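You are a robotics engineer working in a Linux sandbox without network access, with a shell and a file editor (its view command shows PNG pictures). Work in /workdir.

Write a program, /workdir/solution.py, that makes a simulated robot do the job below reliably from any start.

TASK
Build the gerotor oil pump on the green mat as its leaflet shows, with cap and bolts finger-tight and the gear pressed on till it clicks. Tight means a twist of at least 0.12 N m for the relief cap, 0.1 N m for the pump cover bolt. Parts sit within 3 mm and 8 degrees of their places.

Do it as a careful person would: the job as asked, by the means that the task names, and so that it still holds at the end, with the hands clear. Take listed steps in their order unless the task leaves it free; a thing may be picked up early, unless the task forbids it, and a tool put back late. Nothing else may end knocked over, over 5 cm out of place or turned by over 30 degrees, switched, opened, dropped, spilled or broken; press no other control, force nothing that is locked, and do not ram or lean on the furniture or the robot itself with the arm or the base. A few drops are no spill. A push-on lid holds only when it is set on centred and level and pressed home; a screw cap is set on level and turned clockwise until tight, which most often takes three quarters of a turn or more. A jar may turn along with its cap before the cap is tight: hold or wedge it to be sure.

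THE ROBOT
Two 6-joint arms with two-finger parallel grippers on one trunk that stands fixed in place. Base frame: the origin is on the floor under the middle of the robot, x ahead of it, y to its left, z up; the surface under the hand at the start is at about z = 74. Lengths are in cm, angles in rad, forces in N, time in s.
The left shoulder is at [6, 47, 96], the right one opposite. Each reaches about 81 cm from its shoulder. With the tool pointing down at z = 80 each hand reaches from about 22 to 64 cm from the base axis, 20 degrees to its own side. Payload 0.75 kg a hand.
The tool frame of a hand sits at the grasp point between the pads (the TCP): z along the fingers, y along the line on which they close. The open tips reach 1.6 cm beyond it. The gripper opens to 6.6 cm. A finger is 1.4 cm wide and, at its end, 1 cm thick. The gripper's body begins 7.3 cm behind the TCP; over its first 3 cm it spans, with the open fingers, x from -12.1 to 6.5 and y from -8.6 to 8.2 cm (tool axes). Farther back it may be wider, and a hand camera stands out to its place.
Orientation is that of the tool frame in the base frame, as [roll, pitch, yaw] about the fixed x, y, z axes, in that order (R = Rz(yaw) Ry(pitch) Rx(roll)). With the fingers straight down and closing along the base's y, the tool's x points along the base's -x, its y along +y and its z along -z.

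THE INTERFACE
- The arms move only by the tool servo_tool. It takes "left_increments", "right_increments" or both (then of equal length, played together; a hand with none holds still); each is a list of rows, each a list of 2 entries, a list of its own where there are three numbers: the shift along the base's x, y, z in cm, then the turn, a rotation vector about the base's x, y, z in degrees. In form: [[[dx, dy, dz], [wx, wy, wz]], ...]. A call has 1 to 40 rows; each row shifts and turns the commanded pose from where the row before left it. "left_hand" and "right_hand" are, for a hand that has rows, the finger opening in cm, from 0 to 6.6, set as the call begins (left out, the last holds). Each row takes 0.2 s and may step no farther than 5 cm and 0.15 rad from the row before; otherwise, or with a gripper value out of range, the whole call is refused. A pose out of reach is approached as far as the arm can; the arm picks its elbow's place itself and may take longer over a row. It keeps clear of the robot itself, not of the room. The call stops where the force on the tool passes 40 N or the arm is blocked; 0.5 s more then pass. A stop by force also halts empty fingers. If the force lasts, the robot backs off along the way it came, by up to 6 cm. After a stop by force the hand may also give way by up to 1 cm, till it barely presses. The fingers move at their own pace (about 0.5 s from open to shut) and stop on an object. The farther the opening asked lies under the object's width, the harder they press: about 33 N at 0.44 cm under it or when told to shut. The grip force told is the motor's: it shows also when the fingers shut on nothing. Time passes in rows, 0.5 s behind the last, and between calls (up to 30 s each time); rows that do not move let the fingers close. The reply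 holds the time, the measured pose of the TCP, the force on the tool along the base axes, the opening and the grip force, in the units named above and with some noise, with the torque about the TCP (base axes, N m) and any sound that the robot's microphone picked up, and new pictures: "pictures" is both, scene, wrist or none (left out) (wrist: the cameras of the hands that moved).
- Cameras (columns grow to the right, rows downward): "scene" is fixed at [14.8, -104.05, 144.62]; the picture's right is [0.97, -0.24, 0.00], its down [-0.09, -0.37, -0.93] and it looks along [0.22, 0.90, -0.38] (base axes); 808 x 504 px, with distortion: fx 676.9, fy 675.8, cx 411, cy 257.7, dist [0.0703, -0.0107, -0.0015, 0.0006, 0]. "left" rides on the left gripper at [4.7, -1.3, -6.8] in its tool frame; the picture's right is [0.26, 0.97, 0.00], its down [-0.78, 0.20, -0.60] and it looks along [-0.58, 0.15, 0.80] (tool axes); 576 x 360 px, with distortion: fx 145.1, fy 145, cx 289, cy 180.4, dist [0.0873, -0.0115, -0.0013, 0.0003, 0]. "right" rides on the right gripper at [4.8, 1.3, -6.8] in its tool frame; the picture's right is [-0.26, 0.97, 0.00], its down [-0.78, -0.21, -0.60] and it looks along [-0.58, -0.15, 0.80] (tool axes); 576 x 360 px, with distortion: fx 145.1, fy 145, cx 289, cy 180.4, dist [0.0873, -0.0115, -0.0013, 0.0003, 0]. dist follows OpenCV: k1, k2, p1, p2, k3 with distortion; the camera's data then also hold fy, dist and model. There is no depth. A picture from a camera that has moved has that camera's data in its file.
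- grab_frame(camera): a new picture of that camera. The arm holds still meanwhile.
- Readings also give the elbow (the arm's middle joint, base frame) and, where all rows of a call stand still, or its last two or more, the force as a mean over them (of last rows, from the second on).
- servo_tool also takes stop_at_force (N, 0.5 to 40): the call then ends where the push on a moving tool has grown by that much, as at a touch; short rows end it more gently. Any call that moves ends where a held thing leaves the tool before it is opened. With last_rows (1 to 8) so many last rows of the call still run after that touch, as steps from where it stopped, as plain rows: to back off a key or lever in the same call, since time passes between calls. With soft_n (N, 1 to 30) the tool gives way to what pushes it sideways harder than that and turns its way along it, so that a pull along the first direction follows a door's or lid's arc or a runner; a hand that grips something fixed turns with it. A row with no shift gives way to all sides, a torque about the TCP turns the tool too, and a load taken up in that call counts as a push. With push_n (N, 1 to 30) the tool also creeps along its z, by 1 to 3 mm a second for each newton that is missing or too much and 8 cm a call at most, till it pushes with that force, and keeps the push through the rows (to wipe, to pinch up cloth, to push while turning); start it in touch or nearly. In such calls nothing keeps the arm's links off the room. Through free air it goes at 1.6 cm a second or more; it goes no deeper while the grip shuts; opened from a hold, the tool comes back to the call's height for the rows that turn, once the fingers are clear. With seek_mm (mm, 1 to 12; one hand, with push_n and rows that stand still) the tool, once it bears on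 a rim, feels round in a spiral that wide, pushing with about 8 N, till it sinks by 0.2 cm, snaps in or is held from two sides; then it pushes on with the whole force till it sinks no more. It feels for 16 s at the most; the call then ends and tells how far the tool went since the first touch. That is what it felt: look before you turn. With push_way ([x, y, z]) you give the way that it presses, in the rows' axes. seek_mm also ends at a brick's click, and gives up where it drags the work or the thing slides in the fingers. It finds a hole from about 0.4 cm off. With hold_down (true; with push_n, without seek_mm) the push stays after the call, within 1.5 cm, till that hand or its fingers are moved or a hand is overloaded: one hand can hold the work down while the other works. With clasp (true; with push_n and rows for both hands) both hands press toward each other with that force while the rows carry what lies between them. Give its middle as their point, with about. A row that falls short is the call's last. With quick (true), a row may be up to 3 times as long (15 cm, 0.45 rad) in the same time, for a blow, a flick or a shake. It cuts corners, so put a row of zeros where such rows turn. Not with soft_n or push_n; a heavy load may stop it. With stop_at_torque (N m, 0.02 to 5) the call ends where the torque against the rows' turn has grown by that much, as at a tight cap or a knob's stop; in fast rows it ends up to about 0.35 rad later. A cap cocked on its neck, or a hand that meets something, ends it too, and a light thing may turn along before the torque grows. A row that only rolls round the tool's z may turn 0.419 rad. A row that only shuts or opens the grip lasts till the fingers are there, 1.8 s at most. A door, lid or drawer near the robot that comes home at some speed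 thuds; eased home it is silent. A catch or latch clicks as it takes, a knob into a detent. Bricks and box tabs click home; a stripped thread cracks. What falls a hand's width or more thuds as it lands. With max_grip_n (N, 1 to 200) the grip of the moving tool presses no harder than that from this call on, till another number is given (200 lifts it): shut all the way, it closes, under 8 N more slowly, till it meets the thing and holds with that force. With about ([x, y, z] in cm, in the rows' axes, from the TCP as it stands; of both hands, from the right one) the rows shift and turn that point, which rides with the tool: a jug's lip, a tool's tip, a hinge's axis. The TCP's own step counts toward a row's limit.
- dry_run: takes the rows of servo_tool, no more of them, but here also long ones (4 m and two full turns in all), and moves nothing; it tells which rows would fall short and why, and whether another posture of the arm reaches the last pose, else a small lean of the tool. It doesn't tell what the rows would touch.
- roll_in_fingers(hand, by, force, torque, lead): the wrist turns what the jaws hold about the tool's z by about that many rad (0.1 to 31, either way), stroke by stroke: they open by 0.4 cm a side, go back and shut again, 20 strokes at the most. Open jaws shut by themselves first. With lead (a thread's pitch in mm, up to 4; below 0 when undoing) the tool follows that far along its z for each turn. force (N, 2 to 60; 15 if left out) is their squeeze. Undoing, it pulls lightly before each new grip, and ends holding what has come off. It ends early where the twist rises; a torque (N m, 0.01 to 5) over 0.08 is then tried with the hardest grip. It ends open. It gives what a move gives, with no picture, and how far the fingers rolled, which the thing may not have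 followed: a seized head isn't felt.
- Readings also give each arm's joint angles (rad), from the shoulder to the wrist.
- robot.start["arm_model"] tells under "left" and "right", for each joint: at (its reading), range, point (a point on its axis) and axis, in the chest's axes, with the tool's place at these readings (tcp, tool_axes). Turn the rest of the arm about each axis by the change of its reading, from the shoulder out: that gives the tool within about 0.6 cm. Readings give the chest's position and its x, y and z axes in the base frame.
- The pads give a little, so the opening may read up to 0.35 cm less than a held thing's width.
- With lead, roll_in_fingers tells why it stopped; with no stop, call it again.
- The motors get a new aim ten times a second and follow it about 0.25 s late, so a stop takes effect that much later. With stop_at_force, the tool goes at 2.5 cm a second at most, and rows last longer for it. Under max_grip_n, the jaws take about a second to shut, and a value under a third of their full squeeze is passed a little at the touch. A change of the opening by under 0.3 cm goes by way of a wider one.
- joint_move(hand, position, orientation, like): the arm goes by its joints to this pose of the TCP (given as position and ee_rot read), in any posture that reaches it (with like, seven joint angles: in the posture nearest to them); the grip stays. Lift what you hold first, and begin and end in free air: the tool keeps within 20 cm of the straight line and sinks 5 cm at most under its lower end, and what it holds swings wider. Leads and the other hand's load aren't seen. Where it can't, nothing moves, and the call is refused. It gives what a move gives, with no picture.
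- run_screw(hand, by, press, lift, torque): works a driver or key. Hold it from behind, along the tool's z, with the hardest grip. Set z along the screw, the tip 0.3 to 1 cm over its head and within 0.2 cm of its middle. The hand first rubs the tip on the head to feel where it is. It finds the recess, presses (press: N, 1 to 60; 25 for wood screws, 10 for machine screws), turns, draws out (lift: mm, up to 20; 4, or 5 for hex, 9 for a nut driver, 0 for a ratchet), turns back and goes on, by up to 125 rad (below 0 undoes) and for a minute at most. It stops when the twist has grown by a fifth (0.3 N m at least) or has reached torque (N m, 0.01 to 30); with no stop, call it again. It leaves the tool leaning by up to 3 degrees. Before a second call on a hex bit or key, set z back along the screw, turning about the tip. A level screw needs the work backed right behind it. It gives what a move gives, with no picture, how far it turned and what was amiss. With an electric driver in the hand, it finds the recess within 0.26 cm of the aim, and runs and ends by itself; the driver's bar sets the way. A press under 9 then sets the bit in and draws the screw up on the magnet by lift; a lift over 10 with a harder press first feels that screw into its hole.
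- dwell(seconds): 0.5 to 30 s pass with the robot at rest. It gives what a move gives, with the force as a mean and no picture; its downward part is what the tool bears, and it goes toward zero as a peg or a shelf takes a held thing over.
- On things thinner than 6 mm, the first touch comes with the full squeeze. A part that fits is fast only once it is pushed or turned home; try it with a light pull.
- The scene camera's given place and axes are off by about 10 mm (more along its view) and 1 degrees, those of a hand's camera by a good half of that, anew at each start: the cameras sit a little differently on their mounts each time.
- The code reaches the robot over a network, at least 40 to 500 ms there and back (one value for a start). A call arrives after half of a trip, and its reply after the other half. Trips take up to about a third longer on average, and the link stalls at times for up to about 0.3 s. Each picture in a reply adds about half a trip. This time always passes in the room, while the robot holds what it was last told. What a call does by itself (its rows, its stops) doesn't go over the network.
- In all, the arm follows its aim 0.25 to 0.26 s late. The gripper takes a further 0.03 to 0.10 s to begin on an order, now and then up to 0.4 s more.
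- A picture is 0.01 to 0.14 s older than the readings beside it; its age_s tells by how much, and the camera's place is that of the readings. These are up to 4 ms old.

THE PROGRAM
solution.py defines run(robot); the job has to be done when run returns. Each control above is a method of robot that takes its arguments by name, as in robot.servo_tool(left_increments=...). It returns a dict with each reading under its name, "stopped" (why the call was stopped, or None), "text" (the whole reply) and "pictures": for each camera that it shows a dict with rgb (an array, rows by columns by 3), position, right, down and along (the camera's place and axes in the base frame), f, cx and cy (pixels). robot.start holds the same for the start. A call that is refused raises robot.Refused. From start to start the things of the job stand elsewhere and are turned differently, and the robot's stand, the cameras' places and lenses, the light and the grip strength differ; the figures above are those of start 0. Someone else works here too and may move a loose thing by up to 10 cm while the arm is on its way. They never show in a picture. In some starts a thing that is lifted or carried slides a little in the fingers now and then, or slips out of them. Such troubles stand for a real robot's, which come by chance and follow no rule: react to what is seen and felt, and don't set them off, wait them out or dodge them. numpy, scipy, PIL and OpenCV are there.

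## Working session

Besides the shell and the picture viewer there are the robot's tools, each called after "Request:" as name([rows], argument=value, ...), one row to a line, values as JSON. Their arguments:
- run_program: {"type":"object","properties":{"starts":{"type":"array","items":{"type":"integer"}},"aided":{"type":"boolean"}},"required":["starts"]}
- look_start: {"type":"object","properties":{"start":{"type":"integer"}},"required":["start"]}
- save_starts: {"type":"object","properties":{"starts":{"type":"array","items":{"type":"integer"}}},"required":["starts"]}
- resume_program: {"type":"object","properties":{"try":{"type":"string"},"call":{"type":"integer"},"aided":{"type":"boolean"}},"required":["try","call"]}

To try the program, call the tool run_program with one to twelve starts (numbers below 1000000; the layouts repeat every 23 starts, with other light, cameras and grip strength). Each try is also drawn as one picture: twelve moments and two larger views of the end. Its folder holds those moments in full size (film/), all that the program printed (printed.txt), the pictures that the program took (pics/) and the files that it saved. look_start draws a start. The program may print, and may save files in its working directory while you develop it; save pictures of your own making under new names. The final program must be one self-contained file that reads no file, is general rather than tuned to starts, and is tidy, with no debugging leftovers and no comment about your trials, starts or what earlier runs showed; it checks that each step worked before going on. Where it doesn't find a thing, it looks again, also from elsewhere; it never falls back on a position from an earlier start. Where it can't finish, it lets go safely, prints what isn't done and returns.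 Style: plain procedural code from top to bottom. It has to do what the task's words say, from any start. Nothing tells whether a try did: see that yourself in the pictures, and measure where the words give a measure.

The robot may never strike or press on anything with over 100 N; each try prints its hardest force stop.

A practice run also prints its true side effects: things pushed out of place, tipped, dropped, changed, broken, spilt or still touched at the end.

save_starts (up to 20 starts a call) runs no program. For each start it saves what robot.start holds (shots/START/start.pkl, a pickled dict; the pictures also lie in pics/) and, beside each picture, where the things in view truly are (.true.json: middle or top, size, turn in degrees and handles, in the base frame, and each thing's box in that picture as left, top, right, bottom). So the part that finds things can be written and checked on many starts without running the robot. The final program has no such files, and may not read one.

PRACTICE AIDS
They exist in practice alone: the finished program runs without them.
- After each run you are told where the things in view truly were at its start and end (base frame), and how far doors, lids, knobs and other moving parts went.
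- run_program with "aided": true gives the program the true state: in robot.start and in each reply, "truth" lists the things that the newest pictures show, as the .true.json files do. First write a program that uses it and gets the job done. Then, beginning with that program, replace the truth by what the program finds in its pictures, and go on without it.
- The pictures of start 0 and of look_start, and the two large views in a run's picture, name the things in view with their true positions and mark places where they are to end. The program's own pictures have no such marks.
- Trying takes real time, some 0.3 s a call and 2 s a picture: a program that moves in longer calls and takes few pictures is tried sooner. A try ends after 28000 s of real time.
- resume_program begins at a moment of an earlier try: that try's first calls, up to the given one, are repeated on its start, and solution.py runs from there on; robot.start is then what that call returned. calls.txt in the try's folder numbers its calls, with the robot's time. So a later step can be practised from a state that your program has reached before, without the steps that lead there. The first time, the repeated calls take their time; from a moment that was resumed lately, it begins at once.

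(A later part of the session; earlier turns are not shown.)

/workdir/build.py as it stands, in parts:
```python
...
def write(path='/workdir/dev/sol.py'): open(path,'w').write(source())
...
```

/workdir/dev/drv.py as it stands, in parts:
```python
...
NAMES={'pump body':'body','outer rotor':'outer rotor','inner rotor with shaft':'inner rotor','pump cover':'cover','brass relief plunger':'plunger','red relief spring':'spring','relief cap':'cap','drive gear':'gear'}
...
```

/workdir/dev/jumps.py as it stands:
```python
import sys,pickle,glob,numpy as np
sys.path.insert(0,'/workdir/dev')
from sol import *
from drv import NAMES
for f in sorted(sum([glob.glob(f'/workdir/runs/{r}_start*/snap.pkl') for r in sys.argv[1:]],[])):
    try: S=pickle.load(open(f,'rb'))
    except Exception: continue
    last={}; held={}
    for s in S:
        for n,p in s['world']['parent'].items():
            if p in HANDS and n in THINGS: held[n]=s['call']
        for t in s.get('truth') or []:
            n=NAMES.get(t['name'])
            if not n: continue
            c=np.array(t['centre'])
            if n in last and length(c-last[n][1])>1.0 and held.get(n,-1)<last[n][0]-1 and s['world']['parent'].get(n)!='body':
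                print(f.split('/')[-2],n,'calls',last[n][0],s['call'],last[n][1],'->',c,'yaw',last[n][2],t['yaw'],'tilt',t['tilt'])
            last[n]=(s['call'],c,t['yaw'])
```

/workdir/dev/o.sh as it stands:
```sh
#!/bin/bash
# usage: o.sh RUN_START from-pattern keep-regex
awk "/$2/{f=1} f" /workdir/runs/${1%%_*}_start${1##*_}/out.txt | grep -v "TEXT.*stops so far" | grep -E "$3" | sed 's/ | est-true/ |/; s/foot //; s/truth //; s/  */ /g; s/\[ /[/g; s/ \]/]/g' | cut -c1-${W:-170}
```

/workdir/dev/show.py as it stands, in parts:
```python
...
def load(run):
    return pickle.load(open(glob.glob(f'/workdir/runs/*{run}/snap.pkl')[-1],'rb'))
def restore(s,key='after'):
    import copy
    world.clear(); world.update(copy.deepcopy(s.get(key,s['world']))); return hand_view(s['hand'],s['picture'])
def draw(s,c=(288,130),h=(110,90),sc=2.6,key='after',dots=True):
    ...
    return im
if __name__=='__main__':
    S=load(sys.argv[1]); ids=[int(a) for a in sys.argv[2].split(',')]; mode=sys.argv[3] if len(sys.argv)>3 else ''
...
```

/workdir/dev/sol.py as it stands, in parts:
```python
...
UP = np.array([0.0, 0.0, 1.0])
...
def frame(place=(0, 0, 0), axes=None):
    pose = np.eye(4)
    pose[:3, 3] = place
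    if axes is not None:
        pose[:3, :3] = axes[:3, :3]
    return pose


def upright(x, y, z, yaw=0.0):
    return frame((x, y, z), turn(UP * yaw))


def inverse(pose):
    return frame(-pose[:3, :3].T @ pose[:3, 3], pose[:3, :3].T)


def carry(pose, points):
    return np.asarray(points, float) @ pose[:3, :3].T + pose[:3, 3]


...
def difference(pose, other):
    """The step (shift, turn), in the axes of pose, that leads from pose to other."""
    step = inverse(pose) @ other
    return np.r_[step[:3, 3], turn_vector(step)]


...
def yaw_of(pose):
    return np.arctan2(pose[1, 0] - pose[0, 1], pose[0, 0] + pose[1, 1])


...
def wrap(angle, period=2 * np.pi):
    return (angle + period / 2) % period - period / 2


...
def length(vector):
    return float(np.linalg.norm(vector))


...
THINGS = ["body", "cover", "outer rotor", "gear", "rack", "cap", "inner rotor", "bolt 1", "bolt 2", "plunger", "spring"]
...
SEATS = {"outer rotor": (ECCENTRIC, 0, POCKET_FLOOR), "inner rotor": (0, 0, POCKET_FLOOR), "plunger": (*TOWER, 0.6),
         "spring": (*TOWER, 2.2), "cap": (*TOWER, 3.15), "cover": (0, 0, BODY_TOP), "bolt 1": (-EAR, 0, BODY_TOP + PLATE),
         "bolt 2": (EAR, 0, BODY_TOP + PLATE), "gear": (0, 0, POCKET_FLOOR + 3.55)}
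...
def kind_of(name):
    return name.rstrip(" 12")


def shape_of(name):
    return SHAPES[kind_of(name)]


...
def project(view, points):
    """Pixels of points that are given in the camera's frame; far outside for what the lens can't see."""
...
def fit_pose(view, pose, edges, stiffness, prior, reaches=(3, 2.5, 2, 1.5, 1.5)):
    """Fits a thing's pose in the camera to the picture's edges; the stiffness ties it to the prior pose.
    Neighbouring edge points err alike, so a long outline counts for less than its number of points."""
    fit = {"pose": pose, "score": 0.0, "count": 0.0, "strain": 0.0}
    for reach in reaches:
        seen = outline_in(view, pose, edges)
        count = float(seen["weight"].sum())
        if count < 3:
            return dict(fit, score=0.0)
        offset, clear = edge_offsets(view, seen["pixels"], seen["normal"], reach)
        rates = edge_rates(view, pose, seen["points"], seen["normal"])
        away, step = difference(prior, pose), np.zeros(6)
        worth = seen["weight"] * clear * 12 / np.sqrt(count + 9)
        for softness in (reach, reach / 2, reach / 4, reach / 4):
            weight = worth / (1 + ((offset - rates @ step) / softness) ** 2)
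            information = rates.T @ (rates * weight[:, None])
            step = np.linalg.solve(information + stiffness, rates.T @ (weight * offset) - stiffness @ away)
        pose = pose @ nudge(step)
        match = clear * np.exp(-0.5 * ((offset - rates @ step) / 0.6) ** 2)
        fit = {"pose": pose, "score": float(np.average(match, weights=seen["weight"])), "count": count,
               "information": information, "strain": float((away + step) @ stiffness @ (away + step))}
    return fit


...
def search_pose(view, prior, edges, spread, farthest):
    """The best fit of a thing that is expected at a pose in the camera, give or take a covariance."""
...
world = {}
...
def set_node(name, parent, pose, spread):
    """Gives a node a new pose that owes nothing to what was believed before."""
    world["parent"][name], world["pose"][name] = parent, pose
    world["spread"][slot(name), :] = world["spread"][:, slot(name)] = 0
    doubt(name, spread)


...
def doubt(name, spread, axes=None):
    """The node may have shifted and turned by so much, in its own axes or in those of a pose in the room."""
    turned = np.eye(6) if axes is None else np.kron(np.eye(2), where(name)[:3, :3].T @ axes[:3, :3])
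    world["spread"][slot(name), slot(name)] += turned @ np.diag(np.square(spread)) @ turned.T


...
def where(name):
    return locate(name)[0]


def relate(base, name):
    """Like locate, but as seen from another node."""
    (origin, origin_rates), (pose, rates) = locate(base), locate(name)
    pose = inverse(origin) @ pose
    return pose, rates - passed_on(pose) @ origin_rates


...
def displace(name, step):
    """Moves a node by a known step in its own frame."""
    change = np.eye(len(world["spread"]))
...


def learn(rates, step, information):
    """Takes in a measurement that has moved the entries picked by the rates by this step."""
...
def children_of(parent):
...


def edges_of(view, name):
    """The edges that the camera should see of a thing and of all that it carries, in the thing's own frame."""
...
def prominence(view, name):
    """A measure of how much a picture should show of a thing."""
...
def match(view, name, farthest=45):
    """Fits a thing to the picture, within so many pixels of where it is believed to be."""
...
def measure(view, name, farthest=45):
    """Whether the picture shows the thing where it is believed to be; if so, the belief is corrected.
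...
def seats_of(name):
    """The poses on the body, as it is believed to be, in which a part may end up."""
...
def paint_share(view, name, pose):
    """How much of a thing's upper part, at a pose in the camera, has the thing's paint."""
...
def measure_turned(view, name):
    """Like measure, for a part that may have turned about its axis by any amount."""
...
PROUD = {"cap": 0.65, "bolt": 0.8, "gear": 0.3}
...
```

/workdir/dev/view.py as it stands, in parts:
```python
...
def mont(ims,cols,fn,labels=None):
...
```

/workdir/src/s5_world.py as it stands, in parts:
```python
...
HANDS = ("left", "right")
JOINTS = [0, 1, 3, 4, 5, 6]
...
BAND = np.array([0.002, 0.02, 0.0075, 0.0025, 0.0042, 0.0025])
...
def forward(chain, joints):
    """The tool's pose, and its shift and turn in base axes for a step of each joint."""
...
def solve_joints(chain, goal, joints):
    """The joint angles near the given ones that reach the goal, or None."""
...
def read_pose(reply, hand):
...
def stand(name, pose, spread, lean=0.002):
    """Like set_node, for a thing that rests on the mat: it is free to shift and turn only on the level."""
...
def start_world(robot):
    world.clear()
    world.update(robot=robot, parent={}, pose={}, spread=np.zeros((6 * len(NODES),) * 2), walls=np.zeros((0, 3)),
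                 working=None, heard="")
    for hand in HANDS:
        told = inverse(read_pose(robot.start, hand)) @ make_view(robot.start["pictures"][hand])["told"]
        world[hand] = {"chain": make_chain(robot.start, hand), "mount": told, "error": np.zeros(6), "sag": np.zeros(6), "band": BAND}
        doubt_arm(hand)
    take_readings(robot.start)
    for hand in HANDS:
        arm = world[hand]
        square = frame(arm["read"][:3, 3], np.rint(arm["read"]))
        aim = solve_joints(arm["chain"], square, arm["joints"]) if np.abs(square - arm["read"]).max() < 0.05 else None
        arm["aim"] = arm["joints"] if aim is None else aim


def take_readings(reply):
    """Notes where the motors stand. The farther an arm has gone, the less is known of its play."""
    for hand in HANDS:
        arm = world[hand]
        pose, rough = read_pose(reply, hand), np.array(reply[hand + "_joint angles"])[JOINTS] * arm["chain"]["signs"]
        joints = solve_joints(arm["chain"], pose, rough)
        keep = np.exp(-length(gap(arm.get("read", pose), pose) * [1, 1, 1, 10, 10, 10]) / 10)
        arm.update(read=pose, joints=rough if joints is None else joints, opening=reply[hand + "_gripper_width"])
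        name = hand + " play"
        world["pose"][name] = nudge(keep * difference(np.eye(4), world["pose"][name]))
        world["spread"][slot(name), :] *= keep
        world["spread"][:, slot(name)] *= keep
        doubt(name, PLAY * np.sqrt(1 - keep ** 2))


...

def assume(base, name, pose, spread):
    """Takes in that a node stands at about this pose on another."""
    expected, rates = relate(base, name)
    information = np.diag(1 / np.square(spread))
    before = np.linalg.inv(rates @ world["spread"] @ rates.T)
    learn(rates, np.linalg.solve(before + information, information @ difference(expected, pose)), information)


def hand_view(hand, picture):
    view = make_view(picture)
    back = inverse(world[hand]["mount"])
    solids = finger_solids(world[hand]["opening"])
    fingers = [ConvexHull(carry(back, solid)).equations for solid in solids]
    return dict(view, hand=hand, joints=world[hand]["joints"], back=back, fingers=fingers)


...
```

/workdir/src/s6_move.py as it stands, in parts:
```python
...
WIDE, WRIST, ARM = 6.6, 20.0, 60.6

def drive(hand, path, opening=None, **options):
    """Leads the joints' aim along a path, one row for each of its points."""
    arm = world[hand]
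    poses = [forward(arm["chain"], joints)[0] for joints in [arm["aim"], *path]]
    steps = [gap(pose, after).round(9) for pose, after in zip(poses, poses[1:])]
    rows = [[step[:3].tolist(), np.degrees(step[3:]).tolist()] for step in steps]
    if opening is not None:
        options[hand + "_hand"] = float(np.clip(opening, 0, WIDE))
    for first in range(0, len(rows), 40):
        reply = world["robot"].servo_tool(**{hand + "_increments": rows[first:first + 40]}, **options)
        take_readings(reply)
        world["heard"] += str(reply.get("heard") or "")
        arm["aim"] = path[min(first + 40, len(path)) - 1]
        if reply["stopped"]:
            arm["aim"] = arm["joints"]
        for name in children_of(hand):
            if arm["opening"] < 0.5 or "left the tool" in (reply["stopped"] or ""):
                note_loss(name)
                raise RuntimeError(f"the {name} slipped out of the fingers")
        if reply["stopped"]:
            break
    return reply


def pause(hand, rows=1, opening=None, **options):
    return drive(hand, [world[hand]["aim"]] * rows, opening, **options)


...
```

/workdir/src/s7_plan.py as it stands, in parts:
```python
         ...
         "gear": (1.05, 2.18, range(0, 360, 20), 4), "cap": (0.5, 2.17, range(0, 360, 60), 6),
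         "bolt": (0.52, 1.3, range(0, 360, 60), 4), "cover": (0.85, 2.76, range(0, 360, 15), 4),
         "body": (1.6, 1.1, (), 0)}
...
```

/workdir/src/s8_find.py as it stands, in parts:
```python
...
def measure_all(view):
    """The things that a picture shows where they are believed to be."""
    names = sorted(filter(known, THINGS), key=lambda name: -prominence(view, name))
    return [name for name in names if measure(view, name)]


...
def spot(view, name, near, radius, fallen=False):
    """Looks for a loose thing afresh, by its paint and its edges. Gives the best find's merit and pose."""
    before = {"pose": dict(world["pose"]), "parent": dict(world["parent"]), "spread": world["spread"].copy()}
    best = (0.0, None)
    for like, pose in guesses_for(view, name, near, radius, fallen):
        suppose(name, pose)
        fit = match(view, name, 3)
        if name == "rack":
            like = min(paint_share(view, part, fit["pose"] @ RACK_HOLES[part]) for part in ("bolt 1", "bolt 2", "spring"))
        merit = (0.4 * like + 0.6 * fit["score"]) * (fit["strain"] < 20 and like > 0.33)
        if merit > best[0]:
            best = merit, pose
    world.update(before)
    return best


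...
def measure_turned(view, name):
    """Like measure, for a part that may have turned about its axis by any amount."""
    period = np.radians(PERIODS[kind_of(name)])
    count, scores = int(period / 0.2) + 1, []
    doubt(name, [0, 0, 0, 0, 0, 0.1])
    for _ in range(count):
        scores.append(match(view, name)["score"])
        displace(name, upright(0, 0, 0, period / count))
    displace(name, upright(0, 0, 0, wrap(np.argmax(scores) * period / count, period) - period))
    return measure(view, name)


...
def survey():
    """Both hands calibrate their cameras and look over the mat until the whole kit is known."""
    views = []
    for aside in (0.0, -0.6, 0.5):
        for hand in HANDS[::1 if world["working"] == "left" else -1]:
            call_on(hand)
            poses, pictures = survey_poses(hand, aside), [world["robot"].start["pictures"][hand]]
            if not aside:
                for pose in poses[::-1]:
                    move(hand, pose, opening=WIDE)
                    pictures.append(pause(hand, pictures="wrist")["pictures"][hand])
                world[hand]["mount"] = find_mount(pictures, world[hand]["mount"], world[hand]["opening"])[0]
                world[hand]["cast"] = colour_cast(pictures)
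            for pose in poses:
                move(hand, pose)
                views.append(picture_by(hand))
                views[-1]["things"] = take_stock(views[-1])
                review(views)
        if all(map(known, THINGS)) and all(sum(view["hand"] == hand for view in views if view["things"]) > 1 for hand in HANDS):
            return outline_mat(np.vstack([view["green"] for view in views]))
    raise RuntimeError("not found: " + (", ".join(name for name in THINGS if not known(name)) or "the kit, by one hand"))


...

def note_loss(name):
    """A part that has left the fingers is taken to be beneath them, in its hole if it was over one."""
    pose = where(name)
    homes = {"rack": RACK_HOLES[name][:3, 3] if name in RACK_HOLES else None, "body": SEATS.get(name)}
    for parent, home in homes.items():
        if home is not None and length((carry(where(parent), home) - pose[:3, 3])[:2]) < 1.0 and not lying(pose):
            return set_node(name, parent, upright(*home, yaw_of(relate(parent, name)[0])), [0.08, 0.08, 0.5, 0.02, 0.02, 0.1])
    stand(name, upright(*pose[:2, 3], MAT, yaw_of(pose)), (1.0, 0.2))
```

View /workdir/v/a.png

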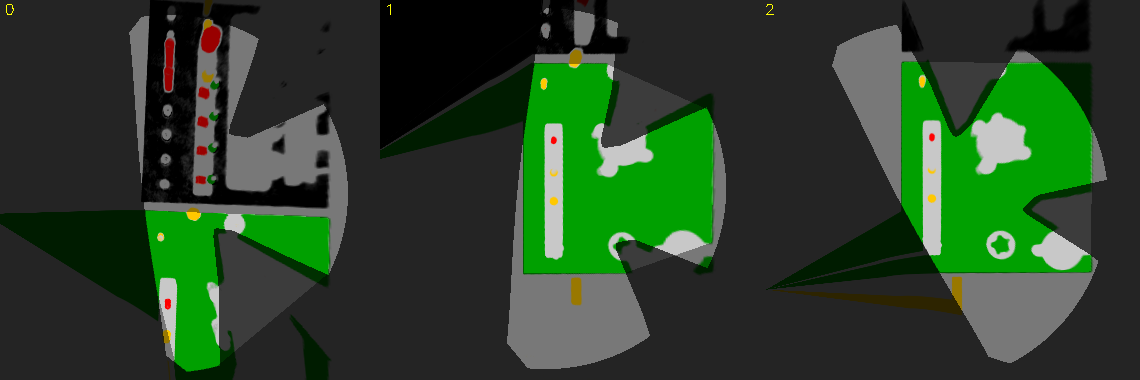

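```bash
cd /workdir; for s in 98 52; do echo == $s; grep -B22 -A3 -m1 "bolt 1 is not seen" runs/020_start$s/out.txt | sed 's/ | est-true/ |/; s/foot //; s/truth //; s/  */ /g' | cut -c1-190; done
```

```text
== 98
 pic 112 call 507 left bolt 1:0.56/53/0 rack:0.81/169/0 body:0.65/137/1 gear:0.68/44/0 cover:0.75/65/1
 pic 113 call 509 left rack:0.91/113/2 bolt 1:0.61/30/0 body:0.67/94/1 gear:0.30/16/0 cover:0.81/20/0 cap:0.79/13/0
 in hand bolt 1 [0.17 0. 2.26] axis [-0. 0.01 -1. ] w 1.18
 bolt 1 [32.6, 17.0, 79.1] yaw -89.0 tilt 1 [77.8, 80.4] | [ 0.13 -0.25 -0.04] yaw -0.1 lean 0.2 
# insert bolt 1 @512
 pic 114 call 515 left bolt 1:0.58/40/0
 in hand bolt 1 [0.17 0. 2.27] axis [-0. 0.01 -1. ] w 1.18
 bolt 1 [39.6, 11.0, 80.6] yaw -143.0 tilt 3 [79.2, 81.9] | [ 0.11 -0.22 -0.05] yaw -0.0 lean 1.8 
 pic 115 call 516 left body:0.60/398/0 cover:0.69/289/0 inner rotor:0.39/40/0 bolt 2:0.76/43/1 bolt 1:0.58/39/0 rack:0.69/151/0 cap:0.52/20/0
 pic 116 call 519 left body:0.52/392/0 cover:0.65/276/0 inner rotor:0.37/45/0 bolt 2:0.73/46/0 bolt 1:0.67/39/0 rack:0.69/145/0 cap:0.38/22/0
 pic 117 call 523 left body:0.55/405/0 cover:0.65/275/0 inner rotor:0.42/45/0 bolt 2:0.75/46/0 bolt 1:0.63/39/0 rack:0.69/148/0 cap:0.41/24/0
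 lowered 0.18 miss [-0.04 0.07] p 4.1
 bolt 1 [39.5, 11.1, 78.1] yaw -143.0 tilt 0 [76.8, 79.4] | [ 0.16 -0.18 -0.03] yaw -0.0 lean 1.0 
 body [43.0, 14.6, 76.0] yaw 26.0 tilt 0 [74.0, 78.1] | [ 0.36 -0.23 0.06] yaw 0.9 lean 0.1 
# check_seated bolt 1 @535
 pic 118 call 536 left body:0.58/427/1 bolt 1:0.26/34/0 bolt 1:0.29/38/1 bolt 1:0.31/37/1 bolt 1:0.32/35/0 bolt 1:0.28/35/1 bolt 1:0.27/33/1 bolt 1:0.32/35/0
 pic 119 call 539 left body:0.54/381/0 bolt 1:0.31/46/4 bolt 1:0.33/47/5 bolt 1:0.28/46/14 bolt 1:0.39/47/21 bolt 1:0.27/42/13 bolt 1:0.30/42/15 bolt 1:0.39/46/21
 pic 120 call 543 left body:0.56/385/1 bolt 1:0.28/45/3 bolt 1:0.30/45/2 bolt 1:0.30/46/2 bolt 1:0.28/45/1 bolt 1:0.30/46/1 bolt 1:0.26/50/4 bolt 1:0.30/46/2
 pic 121 call 547 left body:0.59/281/1 bolt 1:0.35/45/0 bolt 1:0.35/43/4 bolt 1:0.37/46/4 bolt 1:0.30/43/5 bolt 1:0.28/45/9 bolt 1:0.31/44/6 bolt 1:0.37/46/4
 seated False [-4.9 0. 4.18] lean 0 yaw -160
 bolt 1 [39.6, 11.1, 78.1] yaw -143.0 tilt 0 [76.8, 79.4] | [-0.21 0.15 -0.11] yaw -19.9 lean 0.1 
 body [43.0, 14.6, 76.0] yaw 26.0 tilt 0 [74.0, 78.1] | [ 0.31 -0.25 0.06] yaw 1.1 lean 0.1 
Trouble: the bolt 1 is not seen in its seat @547
 at fit
# back_off @547
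# fit bolt 1 @551
== 52
```

```bash
cd /workdir; grep -E "^# (fit|screw|press|set_d|note)|Trouble|STOP|lost|  at " runs/020_start52/out.txt | tail -32 | cut -c1-140; cd dev; python3 - <<'EOF'
from show import *
S=load('020_start98'); ims=[]
for i in (118,119,120,121):
    v=restore(S[i]); p=project(v,carry(v['back']@inverse(where(v['hand']))@where('bolt 1'),[(0,0,.5)]))[0]
    ims+= [draw(S[i],c=p,h=(32,32),sc=4.4,dots=d) for d in (False,True)]
mont(ims,4,'a.png',list(range(8)))
EOF
```

```text
   at stop tip [40.94 18.61 77.79] Fz 2.1 p 0.0 tw 0.026 lag -12 w 2.12
# fit cover @535
Trouble: row 1 steps farther than a row can; nothing moved @538
    at _answer < call < f < drive < turn_joints < move < travel < pick < fetch < fit
# fit cover @542
Trouble: row 1 steps farther than a row can; nothing moved @545
    at _answer < call < f < drive < turn_joints < move < travel < pick < fetch < fit
# fit cover @549
# fit bolt 1 @599
# screw_in bolt 1 @635
Trouble: the fingers did not get the bolt 1 @652
    at bear_down < screw_in < fit
# fit bolt 1 @656
# screw_in bolt 1 @657
Trouble: the fingers did not get the bolt 1 @669
    at bear_down < screw_in < fit
# fit bolt 1 @673
# screw_in bolt 1 @681
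Trouble: the fingers did not get the bolt 1 @693
    at bear_down < screw_in < fit
# fit bolt 1 @697
Trouble: there is no way to move the bolt 1 @716
    at shift < fetch < fit
# fit bolt 1 @720
Trouble: there is no way to move the bolt 1 @726
    at shift < fetch < fit
# fit bolt 1 @730
Trouble: there is no way to move the bolt 1 @736
    at shift < fetch < fit
# fit bolt 1 @740
Trouble: there is no way to move the bolt 1 @746
    at shift < fetch < fit
```

View /workdir/v/a.png

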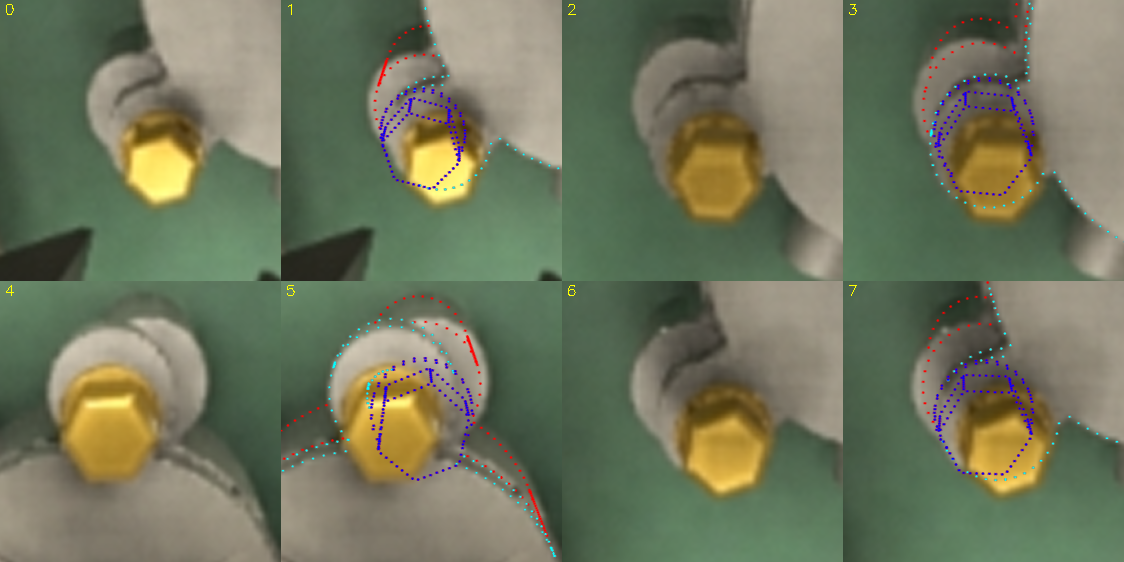

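```bash
cd /workdir; for s in 98 52 6 13; do echo == $s; W=150 dev/o.sh 020_$s "# insert cover" "." | grep -v " pic " | awk '/# insert bolt 1/{exit} {print}' | grep -vE "bolt|lowered" | tail -9 | cut -c1-120; done
```

```text
== 98
# insert cover @471
 in hand cover [0.13 0.01 2.78] axis [0.02 -0. -1.] w 2.62
 cover [43.4, 13.8, 83.4] yaw -152.0 tilt 1 [82.3, 84.5] | [0.15 -0.2 0.05] yaw -179.5 lean 0.4 
 cover [43.6, 13.6, 77.8] yaw -147.0 tilt 0 [76.8, 78.8] | [0.22 -0.15 0.18] yaw 173.3 lean 0.2 
 body [43.0, 14.6, 76.0] yaw 26.0 tilt 0 [74.0, 78.1] | [0.23 -0.19 0.05] yaw 0.2 lean 0.0 
# check_seated cover @492
 seated True [-0. 0. 2.8] lean 0 yaw 6
 cover [43.6, 13.6, 77.8] yaw -147.0 tilt 0 [76.8, 78.8] | [0.11 -0.09 0.] yaw -179.9 lean 0.3 
 body [43.0, 14.6, 76.0] yaw 26.0 tilt 0 [74.0, 78.1] | [0.27 -0.24 0.05] yaw 1.4 lean 0.0 
== 52
# insert cover @571
 in hand cover [0.34 0.02 2.8] axis [0.01 -0.01 -1.] w 2.54
 cover [42.8, 13.5, 83.1] yaw -155.0 tilt 1 [82.0, 84.2] | [0.02 -0.3 0.1] yaw 180.0 lean 0.3 
 cover [43.1, 13.4, 77.8] yaw -154.0 tilt 0 [76.8, 78.8] | [0.05 -0.38 0.1] yaw 178.4 lean 0.2 
 body [42.6, 14.4, 76.0] yaw 24.0 tilt 0 [74.0, 78.1] | [0.12 -0.4 0.05] yaw 0.0 lean 0.0 
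# check_seated cover @598
 seated True [-0. -0.01 2.79] lean 0 yaw 1
 cover [43.1, 13.4, 77.8] yaw -154.0 tilt 0 [76.8, 78.8] | [0.02 -0.32 -0.01] yaw 179.8 lean 0.1 
 body [42.6, 14.4, 76.0] yaw 24.0 tilt 0 [74.0, 78.1] | [0.11 -0.43 0.05] yaw 0.5 lean 0.0 
== 6
# insert cover @541
 in hand cover [0.42 0.01 2.79] axis [-0. 0. -1.] w 2.55
 cover [41.2, 13.0, 83.6] yaw -171.0 tilt 0 [82.5, 84.6] | [0.21 -0.25 0.13] yaw -179.9 lean 0.5 
 cover [41.3, 13.1, 77.8] yaw -170.0 tilt 0 [76.8, 78.8] | [0.18 -0.22 0.12] yaw 179.2 lean 0.7 
 body [41.2, 14.2, 76.0] yaw 9.0 tilt 0 [74.0, 78.1] | [0.12 -0.33 0.08] yaw 0.0 lean 0.1 
# check_seated cover @572
 seated True [-0.02 0.02 2.79] lean 0 yaw 1
 cover [41.3, 13.2, 77.8] yaw -170.0 tilt 0 [76.8, 78.8] | [0.15 -0.27 0.01] yaw -179.8 lean 0.1 
 body [41.2, 14.2, 76.0] yaw 9.0 tilt 0 [74.0, 78.1] | [0.11 -0.33 0.08] yaw 0.5 lean 0.1 
== 13
# insert cover @506
 in hand cover [0.52 0.01 2.83] axis [0. -0. -1.] w 2.57
 cover [48.8, -24.4, 84.1] yaw 34.0 tilt 1 [83.1, 85.2] | [-0.22 0.25 0.09] yaw 0.0 lean 1.0 
 cover [49.3, -24.2, 77.8] yaw 36.0 tilt 0 [76.8, 78.8] | [-0.24 0.27 0.06] yaw -1.7 lean 0.4 
 body [49.8, -25.1, 76.0] yaw -146.0 tilt 0 [74.0, 78.1] | [-0.25 0.33 0.05] yaw 0.2 lean 0.1 
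# check_seated cover @535
 seated True [-0.01 0.01 2.76] lean 0 yaw -177
 cover [49.3, -24.2, 77.8] yaw 36.0 tilt 0 [76.8, 78.8] | [-0.23 0.24 -0.04] yaw 0.9 lean 0.1 
 body [49.8, -25.1, 76.0] yaw -146.0 tilt 0 [74.0, 78.1] | [-0.21 0.33 0.05] yaw -0.2 lean 0.1 
```

```bash
cd /workdir; nproc; free -g | head -2; grep -h "^calls" runs/020_start*/out.txt
cat > dev/t_rel.py <<'EOF'
from show import *
import sol, drv, copy
from drv import NAMES
from multiprocessing import Pool
def own_measure(view,name):
    pose, rates = relate(view["hand"], name); pose = view["back"] @ pose
    edges=edges_of(view,name); spread=rates @ world["spread"] @ rates.T
    fit=search_pose(view,pose,edges,spread,45)
    if fit['score']<.42: return False
    edges[edges[:,6]>=100,7]=0
    f=fit_pose(view,fit['pose'],edges,np.linalg.inv(spread),pose,(1.5,1.5,1.5))
    if f['count']<3: return False
    learn(rates,difference(pose,f['pose']),f['information']); return True
def one(a):
    s=a; T={NAMES.get(t['name']):t for t in s['truth']}
    if 'cover' not in T or 'body' not in T: return
    out=[]
    rng=np.random.default_rng(s['call']); e=rng.normal(size=2)*0.04
    for mode in (0,1):
        v=restore(s,'after')
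        if prominence(v,'body')<8: return
        true=np.radians(wrap(T['cover']['yaw']-T['body']['yaw'],180))
        displace('cover',upright(0,0,0,true-wrap(yaw_of(world['pose']['cover']),np.pi)+e[0]))
        doubt('body',[.2,.2,0,0,0,.04]); doubt('cover',[0,0,0,0,0,.06])
        ok=measure(v,'body') if mode==0 else own_measure(v,'body')
        for n in ['cover']+[n for n in children_of('body') if n!='cover']: measure(v,n)
        out.append(np.degrees(wrap(yaw_of(world['pose']['cover'])-true,np.pi)) if ok else np.nan)
    return out
if __name__=='__main__':
    for r in ('6','12','13','52','98'):
        S=[s for s in load('020_start'+r) if s['world']['parent'].get('cover')=='body' and s.get('truth')][:40]
        R=np.array([x for x in Pool(8).map(one,S) if x]); print(r,len(R),'mean',np.nanmean(R,0).round(2),'rms',np.sqrt(np.nanmean(R**2,0)).round(2),'nan',np.isnan(R).sum(0))
EOF
cd dev; export OMP_NUM_THREADS=1 OPENBLAS_NUM_THREADS=1; time python3 t_rel.py
```

```text
2
               total        used        free      shared  buff/cache   available
Mem:               3           0           3           0           0           3
calls 1098 pics 188 real 3269 cpu 185 sim 1975.2
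calls 694 pics 132 real 1666 cpu 130 sim 997.7
calls 86 pics 11 real 312 cpu 40 sim 164.4
calls 130 pics 19 real 403 cpu 51 sim 222.0
calls 752 pics 150 real 2053 cpu 153 sim 1410.7
calls 742 pics 147 real 2448 cpu 258 sim 1598.7
calls 143 pics 19 real 422 cpu 48 sim 249.5
calls 611 pics 133 real 1849 cpu 253 sim 1231.1
6 20 mean [ 0.22 -0.06] rms [1.32 0.48] nan [0 0]
12 33 mean [-0.    0.39] rms [1.58 1.29] nan [0 0]
13 25 mean [-0.06 -0.  ] rms [1.34 1.29] nan [0 0]
52 23 mean [ 0.11 -0.03] rms [1.49 1.06] nan [0 0]
98 17 mean [-0.7  -0.27] rms [1.31 1.84] nan [2 1]
real	1m5.324s
user	2m0.489s
sys	0m3.651s
```

```bash
cd /workdir/dev; export OMP_NUM_THREADS=1 OPENBLAS_NUM_THREADS=1; sed -i "s/out.append(np.degrees(wrap(yaw_of(world\['pose'\]\['cover'\])-true,np.pi)) if ok else np.nan)/out+=[np.degrees(wrap(yaw_of(world['pose']['cover'])-true,np.pi)) if ok else np.nan,np.degrees(np.sqrt(world['spread'][slot('cover'),slot('cover')][5,5]))]/; s/    return out$/    return out+[np.degrees(e[0]),s['call'],np.degrees(wrap(yaw_of(where('body'))-np.radians(T['body']['yaw'])))]/; s/for r in ('6','12','13','52','98')/for r in ('13','98')/; s/\[:40\]/[:14]/; s/print(r,len(R).*/print(r); print(R.round(1))/; s/Pool(8)/Pool(2)/" t_rel.py; python3 t_rel.py
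```

```text
13
[[  1.3   0.2   1.2   0.3   1.5 536.   -0.3]
 [  1.    0.3   0.7   0.3   3.3 555.   -0.5]
 [  1.1   0.3   1.1   0.3  -2.6 556.   -0.6]
 [  1.1   0.3   1.    0.3  -1.  558.   -0.5]
 [ -4.4   0.9  -4.2   0.9  -4.7 566.    0.2]
 [ -0.4   0.3  -0.4   0.3  -1.4 569.    0.2]
 [ -0.3   0.3  -0.3   0.3  -2.7 571.    0.3]
 [  0.6   0.3   0.9   0.3  -0.9 585.   -0.3]
 [  0.4   0.3   0.5   0.3  -2.2 588.   -0.3]
 [ -1.1   0.5   0.5   0.3  -3.1 590.   -0.2]]
98
[[  1.2   0.8   5.9   0.4   3.1 493.    1.8]
 [ -1.1   0.2  -1.    0.2  -1.2 515.    0.7]
 [ -1.2   0.2  -0.9   0.2   3.  516.    0.9]
 [  0.6   0.2   1.    0.2   0.6 519.   -1.1]
 [  0.3   0.2   0.6   0.2   0.3 523.   -0.9]
 [ -1.4   0.2  -1.3   0.2   1.5 536.    0.7]
 [  0.2   0.2  -0.4   0.3   0.4 539.    0.1]
 [ -1.5   0.3  -0.6   0.4  -1.4 543.    0.2]]
```

```bash
cd /workdir; grep -B14 -m1 "Trouble: the body is not where it was @[45]" runs/020_start13/out.txt | sed 's/ | est-true/ |/; s/foot //; s/truth //; s/  */ /g' | cut -c1-170 | tail -9;  grep -E "Trouble" runs/020_start13/out.txt | cut -c1-80; for s in 6 12 13 52 98; do awk '/# insert cover/{f=1} /# check_seated cover/{f=0} f' runs/020_start$s/out.txt | grep -o "pic [0-9]* \|body:[0-9./]*" | tr '\n' ' '; echo; done
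```

```text
 pic 89 call 454 right cover:0.66/230/8 rack:0.76/31/1
 in hand cover [ 0.43 -0.01 2.81] axis [-0.01 0. -1. ] w 2.58
 cover [44.5, -6.3, 78.2] yaw 118.0 tilt 0 [77.2, 79.2] | [-0.25 0.38 0.02] yaw 0.0 lean 0.3 
# insert cover @457
 pic 90 call 460 right cover:0.58/240/0
 in hand cover [ 0.43 -0.01 2.81] axis [-0.01 0.01 -1. ] w 2.58
 cover [48.7, -24.4, 84.2] yaw 33.0 tilt 2 [83.1, 85.4] | [-0.21 0.27 0.08] yaw 0.5 lean 0.6 
 pic 91 call 461 right body:0.57/38/0 cover:0.60/243/0 gear:0.82/27/0
Trouble: the body is not where it was @461
Trouble: the body is not where it was @331
Trouble: the body is not where it was @461
Trouble: the fingers did not get the bolt 1 @580
Trouble: the fingers did not get the bolt 1 @597
Trouble: the fingers did not get the bolt 1 @617
Trouble: the fingers did not get the bolt 1 @634
Trouble: the fingers did not get the bolt 1 @651
Trouble: the fingers did not get the bolt 1 @672
Trouble: the fingers did not get the bolt 1 @688
pic 114  pic 115  body:0.61/174/0 pic 116  body:0.56/175/0 pic 117  body:0.60/168/0 
pic 94  pic 95  body:0.72/72/0 pic 96  body:0.68/76/0 
pic 90  pic 91  body:0.57/38/0 pic 92  pic 93  body:0.61/316/0 pic 94  body:0.59/200/0 pic 95  body:0.62/253/0 pic 96  body:0.69/138/0 pic 97  body:0.74/54/0 pic 98  body:0.78/59/0 pic 99  pic 100  body:0.62/61/0 pic 101  body:0.73/89/1 pic 102  body:0.68/87/1 
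pic 116  pic 117  body:0.63/150/0 pic 118  body:0.63/175/0 
pic 106  pic 107  body:0.63/170/2 pic 108  body:0.63/184/0 
```

```bash
cd /workdir/dev; export OMP_NUM_THREADS=1 OPENBLAS_NUM_THREADS=1; cat > t_seat.py <<'EOF'
from show import *
import sol, drv, copy
from multiprocessing import Pool
ORDER=list(SEATS)
def trial(s,name):
    v=restore(s,'after')
    if children_of(v['hand']) or prominence(v,'body')<8: return
    doubt('body',[.2,.2,0,0,0,.04])
    if not measure(v,'body'): return
    if name=='cover' or name=='inner rotor': seat=seats_of(name)[0]
    else: seat=upright(*SEATS[name])
    if world['parent'][name]=='body': seat=upright(*SEATS[name],yaw_of(world['pose'][name]))
    side=0.15 if kind_of(name)=='bolt' else 0.05
    set_node(name,'body',frame(UP*PROUD.get(kind_of(name),0))@seat,[side,side,0.15,.01,.01,.06])
    if prominence(v,name)<0.3: return
    share=paint_share(v,name,v['back']@relate(v['hand'],name)[0])
    if name=='plunger': return 0,share,0
    measure_turned(v,name); f=match(v,name)
    return f['score'],share,f['count']
def one(a):
    s,name,pos=a; r=trial(s,name)
    return r and (name,pos,*r)
if __name__=='__main__':
    jobs=[]
    for r in sys.argv[1:]:
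        S=load(r); seated=lambda s:[n for n in ORDER if s.get('after',s['world'])['parent'].get(n)=='body']
        for k,name in enumerate(ORDER):
            # negatives: last free-hand pictures with k parts in; positives: the first with k+1
            c=[s for s in S if 'mat' in s['world'] and not any(p==s['hand'] for n,p in s['world']['parent'].items() if n in THINGS)]
            neg=[s for s in c if len(seated(s))==k]; pos=[s for s in c if len(seated(s))==k+1]
            jobs+=[(s,name,0) for s in (neg[:3] if k else neg[-5:])]+[(s,name,1) for s in pos[:2]]
    R=[x for x in Pool(2).map(one,jobs) if x]
    for name in ORDER:
        for p in (0,1): print(name,p,' '.join(f'{x[2]:.2f}/{x[3]:.1f}' for x in R if x[:2]==(name,p)))
EOF
time python3 t_seat.py 020_start6 020_start12 020_start13 020_start52 020_start98
```

```text
outer rotor 0 0.53/1.0 0.40/1.0 0.53/1.0 0.56/1.0
outer rotor 1 0.69/1.0 0.64/1.0 0.79/1.0 0.69/1.0 0.69/1.0
inner rotor 0 0.28/1.0 0.35/1.0 0.24/1.0 0.37/1.0 0.32/1.0
inner rotor 1 0.74/1.0 0.79/1.0 0.71/1.0 0.70/1.0 0.77/1.0
plunger 0 0.00/0.0 0.00/0.0 0.00/0.0 0.00/0.0 0.00/0.0
plunger 1 0.00/0.2 0.00/0.2 0.00/0.4 0.00/0.3 0.00/0.3 0.00/0.2 0.00/0.0
spring 0 0.56/0.0 0.46/0.0 0.38/0.0 0.40/0.0 0.55/0.0 0.49/0.0 0.39/0.0
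spring 1 0.67/1.0 0.62/1.0 0.59/1.0 0.59/1.0 0.63/1.0
cap 0 0.24/0.0 0.29/0.0 0.25/0.0 0.22/0.0 0.27/0.0
cap 1 0.76/1.0 0.74/1.0 0.81/1.0 0.81/1.0 0.80/1.0 0.63/1.0 0.82/1.0 0.76/1.0 0.79/1.0 0.75/1.0
cover 0 0.73/1.0 0.75/1.0 0.68/1.0 0.73/1.0 0.72/1.0 0.69/1.0 0.70/1.0 0.67/1.0 0.66/1.0 0.69/1.0 0.67/1.0 0.69/1.0 0.70/1.0 0.69/1.0 0.65/1.0
cover 1 0.77/1.0 0.78/1.0 0.68/1.0 0.73/1.0 0.71/1.0
bolt 1 0 0.43/0.0 0.35/0.0 0.25/0.0 0.48/0.0 0.44/0.0
bolt 1 1 0.52/1.0 0.57/1.0 0.78/1.0 0.77/1.0 0.78/1.0 0.81/1.0 0.52/1.0 0.52/1.0 0.50/0.9 0.51/1.0
bolt 2 0 0.28/0.0 0.24/0.0 0.25/0.0 0.38/0.0 0.35/0.0 0.49/0.0 0.26/0.0 0.27/0.0 0.16/0.0 0.22/0.0
bolt 2 1 0.53/1.0 0.48/1.0
gear 0 0.13/1.0 0.12/1.0 0.13/1.0
gear 1 0.63/1.0 0.66/1.0
real	1m7.482s
user	1m58.558s
sys	0m1.656s
```

```bash
cd /workdir/dev; export OMP_NUM_THREADS=1 OPENBLAS_NUM_THREADS=1; python3 - <<'EOF'
s=open('t_seat.py').read()
s=s.replace("""f=match(v,name)
    return f['score'],share,f['count']""","""e=edges_of(v,name); P=v['back']@relate(v['hand'],name)[0]
    f=fit_pose(v,P,e[np.hypot(e[:,0],e[:,1])<2.4],1e4*np.eye(6),P,(1.5,))
    return f['score'],world['pose'][name][2,3]-SEATS[name][2],f['count']""").replace("for k,name in enumerate(ORDER):","for k,name in [(k,n) for k,n in enumerate(ORDER) if n in('outer rotor','cover','inner rotor','gear')]:")
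open('t_seat2.py','w').write(s)
EOF
python3 t_seat2.py 020_start6 020_start12 020_start13 020_start52 020_start98 | grep -E "rotor|cover|gear"
```

```text
outer rotor 0 0.30/0.4 0.22/0.0 0.27/0.5 0.32/0.5
outer rotor 1 0.76/0.1 0.75/0.2 0.86/0.1 0.79/0.1 0.79/-0.0
inner rotor 0 0.25/0.0 0.33/0.0 0.18/0.0 0.28/0.0 0.29/0.0
inner rotor 1 0.75/-0.0 0.79/-0.0 0.71/-0.0 0.70/-0.0 0.77/-0.0
cover 0 0.29/-0.5 0.32/-0.6 0.36/-0.5 0.30/-0.6 0.40/-0.6 0.39/-0.6 0.30/-0.6 0.28/-0.6 0.24/-0.6 0.29/-0.5 0.31/-0.5 0.32/-0.6 0.33/-0.6 0.32/-0.6 0.31/-0.6
cover 1 0.52/0.0 0.69/0.0 0.59/-0.0 0.58/0.0 0.56/0.0
gear 0 0.09/0.3 0.10/0.3 0.09/0.3
gear 1 0.63/0.1 0.66/0.0
```

```bash
cd /workdir; python3 - <<'EOF'
import re
def sub(f,a,b):
    s=open(f).read(); assert s.count(a)==1,(f,a,s.count(a)); open(f,'w').write(s.replace(a,b))
# --- world
sub('src/s5_world.py','''    take_readings(robot.start)
    for hand in HANDS:
        arm = world[hand]
        square = frame(arm["read"][:3, 3], np.rint(arm["read"]))
        aim = solve_joints(arm["chain"], square, arm["joints"]) if np.abs(square - arm["read"]).max() < 0.05 else None
        arm["aim"] = arm["joints"] if aim is None else aim
''','''    take_readings(robot.start)
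''')
sub('src/s5_world.py','''"error": np.zeros(6), "sag": np.zeros(6), "band": BAND}''','''"error": np.zeros(6), "sag": np.zeros(6),
                       "band": BAND, "aim": None}''')
sub('src/s5_world.py','''        pose, rough = read_pose(reply, hand), np.array(reply[hand + "_joint angles"])[JOINTS] * arm["chain"]["signs"]
''','''        pose, arm["angles"] = read_pose(reply, hand), reply[hand + "_joint angles"]
        rough = np.array(arm["angles"])[JOINTS] * arm["chain"]["signs"]
''')
s=open('src/s5_world.py').read(); i=s.index('def assume('); j=s.index('def hand_view('); open('src/s5_world.py','w').write(s[:i]+s[j:])
# --- move
s=open('src/s6_move.py').read(); i=s.index('def drive('); j=s.index('def pause(')
s=s[:i]+'''def aim_here(hand):
    """Commands the arm to where it stands. At the start and after a stop, that is the only way to know its aim."""
    arm = world[hand]
    arm["aim"], angles = arm["joints"], Rotation.from_matrix(arm["read"][:3, :3]).as_euler("xyz")
    take_readings(world["robot"].joint_move(hand=hand, position=arm["read"][:3, 3].tolist(), orientation=angles.tolist(),
                                            like=list(arm["angles"])))


def rows_along(chain, path):
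    """(row, joints) for steps along a path of joint angles, none longer than a row may be."""
    rows = []
    for start, end in zip(path, path[1:]):
        step = gap(forward(chain, start)[0], forward(chain, end)[0]).round(9)
        if length(step[:3]) > 4.8 or length(step[3:]) > (0.145 if (end - start)[:5].any() else 0.4):
            rows += rows_along(chain, [start, (start + end) / 2, end])
        else:
            rows.append(([step[:3].tolist(), np.degrees(step[3:]).tolist()], end))
    return rows


def drive(hand, path, opening=None, **options):
    """Leads the joints' aim along a path, one row for each of its points."""
    arm = world[hand]
    rows = rows_along(arm["chain"], [arm["aim"], *path])
    if opening is not None:
        options[hand + "_hand"] = float(np.clip(opening, 0, WIDE))
    for first in range(0, len(rows), 40):
        increments, aims = zip(*rows[first:first + 40])
        reply = world["robot"].servo_tool(**{hand + "_increments": list(increments)}, **options)
        take_readings(reply)
        arm["aim"], world["heard"] = aims[-1], world["heard"] + str(reply.get("heard") or "")
        if reply["stopped"]:
            aim_here(hand)
        for name in children_of(hand):
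            if arm["opening"] < 0.5 or "left the tool" in (reply["stopped"] or ""):
                stand(name, upright(*where(name)[:2, 3], MAT, yaw_of(where(name))), (1.0, 0.2))
                raise RuntimeError(f"the {name} slipped out of the fingers")
        if reply["stopped"]:
            break
    return reply


'''+s[j:]
open('src/s6_move.py','w').write(s)
# --- find
s=open('src/s8_find.py').read(); i=s.index('\n\ndef note_loss('); open('src/s8_find.py','w').write(s[:i])
sub('src/s8_find.py','''            like = min(paint_share(view, part, fit["pose"] @ RACK_HOLES[part]) for part in ("bolt 1", "bolt 2", "spring"))
''','''            shares = [paint_share(view, part, fit["pose"] @ RACK_HOLES[part]) for part in ("spring", "bolt 1", "bolt 2")]
            like = min(shares[0], np.mean(shares[1:]))
''')
sub('src/s8_find.py','''    return [name for name in names if measure(view, name)]
''','''    found = [name for name in names if measure(view, name)]
    return found + [name for name in names if name not in found and set(children_of(name)) & set(found) and measure(view, name)]
''')
sub('src/s8_find.py','''    count, scores = int(period / 0.2) + 1, []''','''    count, scores = int(period * shape_of(name)["bounds"][1, 0] / 0.5) + 1, []''')
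sub('src/s8_find.py','''    views = []
    for aside in''','''    views = []
    for hand in HANDS:
        aim_here(hand)
    for aside in''')
sub('src/s7_plan.py','"bolt": (0.52, 1.3','"bolt": (0.6, 1.3')
EOF
grep -n "aim" src/s7_plan.py src/s8_find.py | head; cat dev/mock.py; cat dev/lay.py | head -40
```

```text
src/s8_find.py:258:        aim_here(hand)
"""kinematic mock of the planner: no robot, no vision"""
from lay import *
LOG=[]
def _move(hand,goal,opening=None,**k):
    j=sol.joints_for(hand,goal)
    if j is None: raise RuntimeError(f'{hand} unreachable {goal[:3,3]}')
    a=world[hand]
    if opening is not None: a['opening']=opening
    pts=obstacles(M['skip']); r=min(room_round(forward(a['chain'],q)[0],gripper_boxes(a['opening']),pts) for q in np.linspace(a['joints'],j,12))
    if r<.05: LOG.append(f'!room {r:.2f} {M["now"]} at {goal[:3,3].round()}')
    a['joints']=a['aim']=j
M={'skip':[],'now':''}
def _lower(hand,goal,point=TIP,force=4):
    world[hand]['joints']=sol.joints_for(hand,goal); return 0.
def _pause(hand,rows=1,opening=None,**k):
    if opening is not None: world[hand]['opening']=opening if opening else HOLDS[kind_of(M['now'])][1]-.1
    return {}
def _inspect(n):
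    M['skip']=[]; M['now']=n
    v=view_of(top_of(n),12) or view_of(top_of(n),17)
    if not v: LOG.append('!no view '+n)
_pick=sol.pick
def pick(h,n,g):
    M['now']=n; M['skip']=[n,world['parent'][n]]; LOG.append(f"{n[:3]}{n[-1] if 'bolt' in n else ''}:{h[0]}{np.degrees(tilt_of(where(n)@g)):.0f}"+(f"[{drags_for(h,n,where(n)@g):.1f}/{free_run(h,n):.1f}]" if drags_for(h,n,where(n)@g)>0 else '')); _pick(h,n,g)
_put=sol.put
def put(h,n,p): LOG[-1]+='>'; _put(h,n,p)
sol.pick=pick; sol.put=put
sol.move=_move; sol.lower=_lower; sol.pause=_pause; sol.inspect=_inspect
sol.settle=lambda h,g,*a,**k:None
sol.press=lambda *a,**k:None
sol.picture_by=lambda h:{'hand':h}
sol.measure=lambda *a:True
sol.prominence=lambda *a:1
def build(k,prep=None):
    LOG.clear(); load(k)
    if prep: prep()
    t=time.time(); choose_arm(); LOG.append(world['main']); ims=[top(k,3.0,(230,255))]
    try:
        call_on(world['main']); sol.place_body(); ims.append(top(k,3.0,(230,255)))
        for n in SEATS:
            sol.fetch(n); M['skip']=['body']+children_of('body'); seat=sol.insert(n); LOG[-1]+='/%.1f'%postures(world['main'],where(world['main']))[1][3]; sol.let_go(world['main'],n,'body',seat)
    except RuntimeError as e: LOG.append('!! '+str(e))
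    print(k,' '.join(LOG),'%.0fs'%(time.time()-t)); return ims[-1]
if __name__=='__main__':
    ks=[int(a) for a in sys.argv[1:]] or range(23)
    ims=[build(k) for k in ks]; ims+=[ims[0]*0]*(-len(ims)%6)
    cv2.imwrite('../v/m%d.png'%ks[0],np.vstack([np.hstack(ims[i:i+6]) for i in range(0,len(ims),6)])[...,::-1])
from drv import *
import drv, json, glob, sol
def things(k):
    seen={}
    for f in sorted(glob.glob(f'/workdir/shots/{k}/pics/*.true.json')):
        d=json.load(open(f)); d=d if isinstance(d,list) else d.get('things',d)
        for t in d: seen[(t['name'],tuple(t['centre']))]=t
    return list(seen.values())
class R0:
    def __init__(s,k): s.start=pickle.load(open(f'/workdir/shots/{k}/start.pkl','rb'))
def load(k):
    start_world(R0(k)); seed(k)
def top(k,sc=3.6,size=(300,300)):
    im=np.full((*size,3),255,np.uint8); px=lambda p:(int((42-p[1])*sc),int((92-p[0])*sc))
    for h,y in (('l',47),('r',-47)):
        for r in (53,72): cv2.circle(im,px((6,y)),int(r*sc),(200,200,255) if r==53 else (230,230,230),1)
    if known('rack'):
        Q=carry(where('rack'),[(-6,-7.5,0),(36,-7.5,0),(36,34.5,0),(-6,34.5,0)]); cv2.polylines(im,[np.array([px(p) for p in Q])],True,(0,160,0))
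    for n in THINGS:
        if known(n):
            for p in carry(where(n),shape_of(n)['edges'][:,:3]): cv2.circle(im,px(p),0,{'cap':(255,0,0),'plunger':(200,150,0),'spring':(255,0,0),'gear':(0,0,255),'cover':(0,150,150),'outer rotor':(150,0,150)}.get(n,(0,0,0)),-1)
    for t in things(k):
        if t['name'] not in NAMES and 'bolt' not in t['name'][-4:]: cv2.circle(im,px(t['centre']),3,(160,160,160),-1)
    cv2.putText(im,str(k),(3,14),0,.5,(0,0,0)); return im
if __name__=='__main__':
    ims=[]
    for k in range(23):
        try: load(k)
        except Exception as e: print(k,e)
        ims.append(top(k,3.0,(230,255))); print(k,[n for n in THINGS if not known(n)],end='; ')
    ims.append(ims[0]*0); cv2.imwrite('../v/a.png',np.vstack([np.hstack(ims[i:i+6]) for i in range(0,24,6)])[...,::-1])
```

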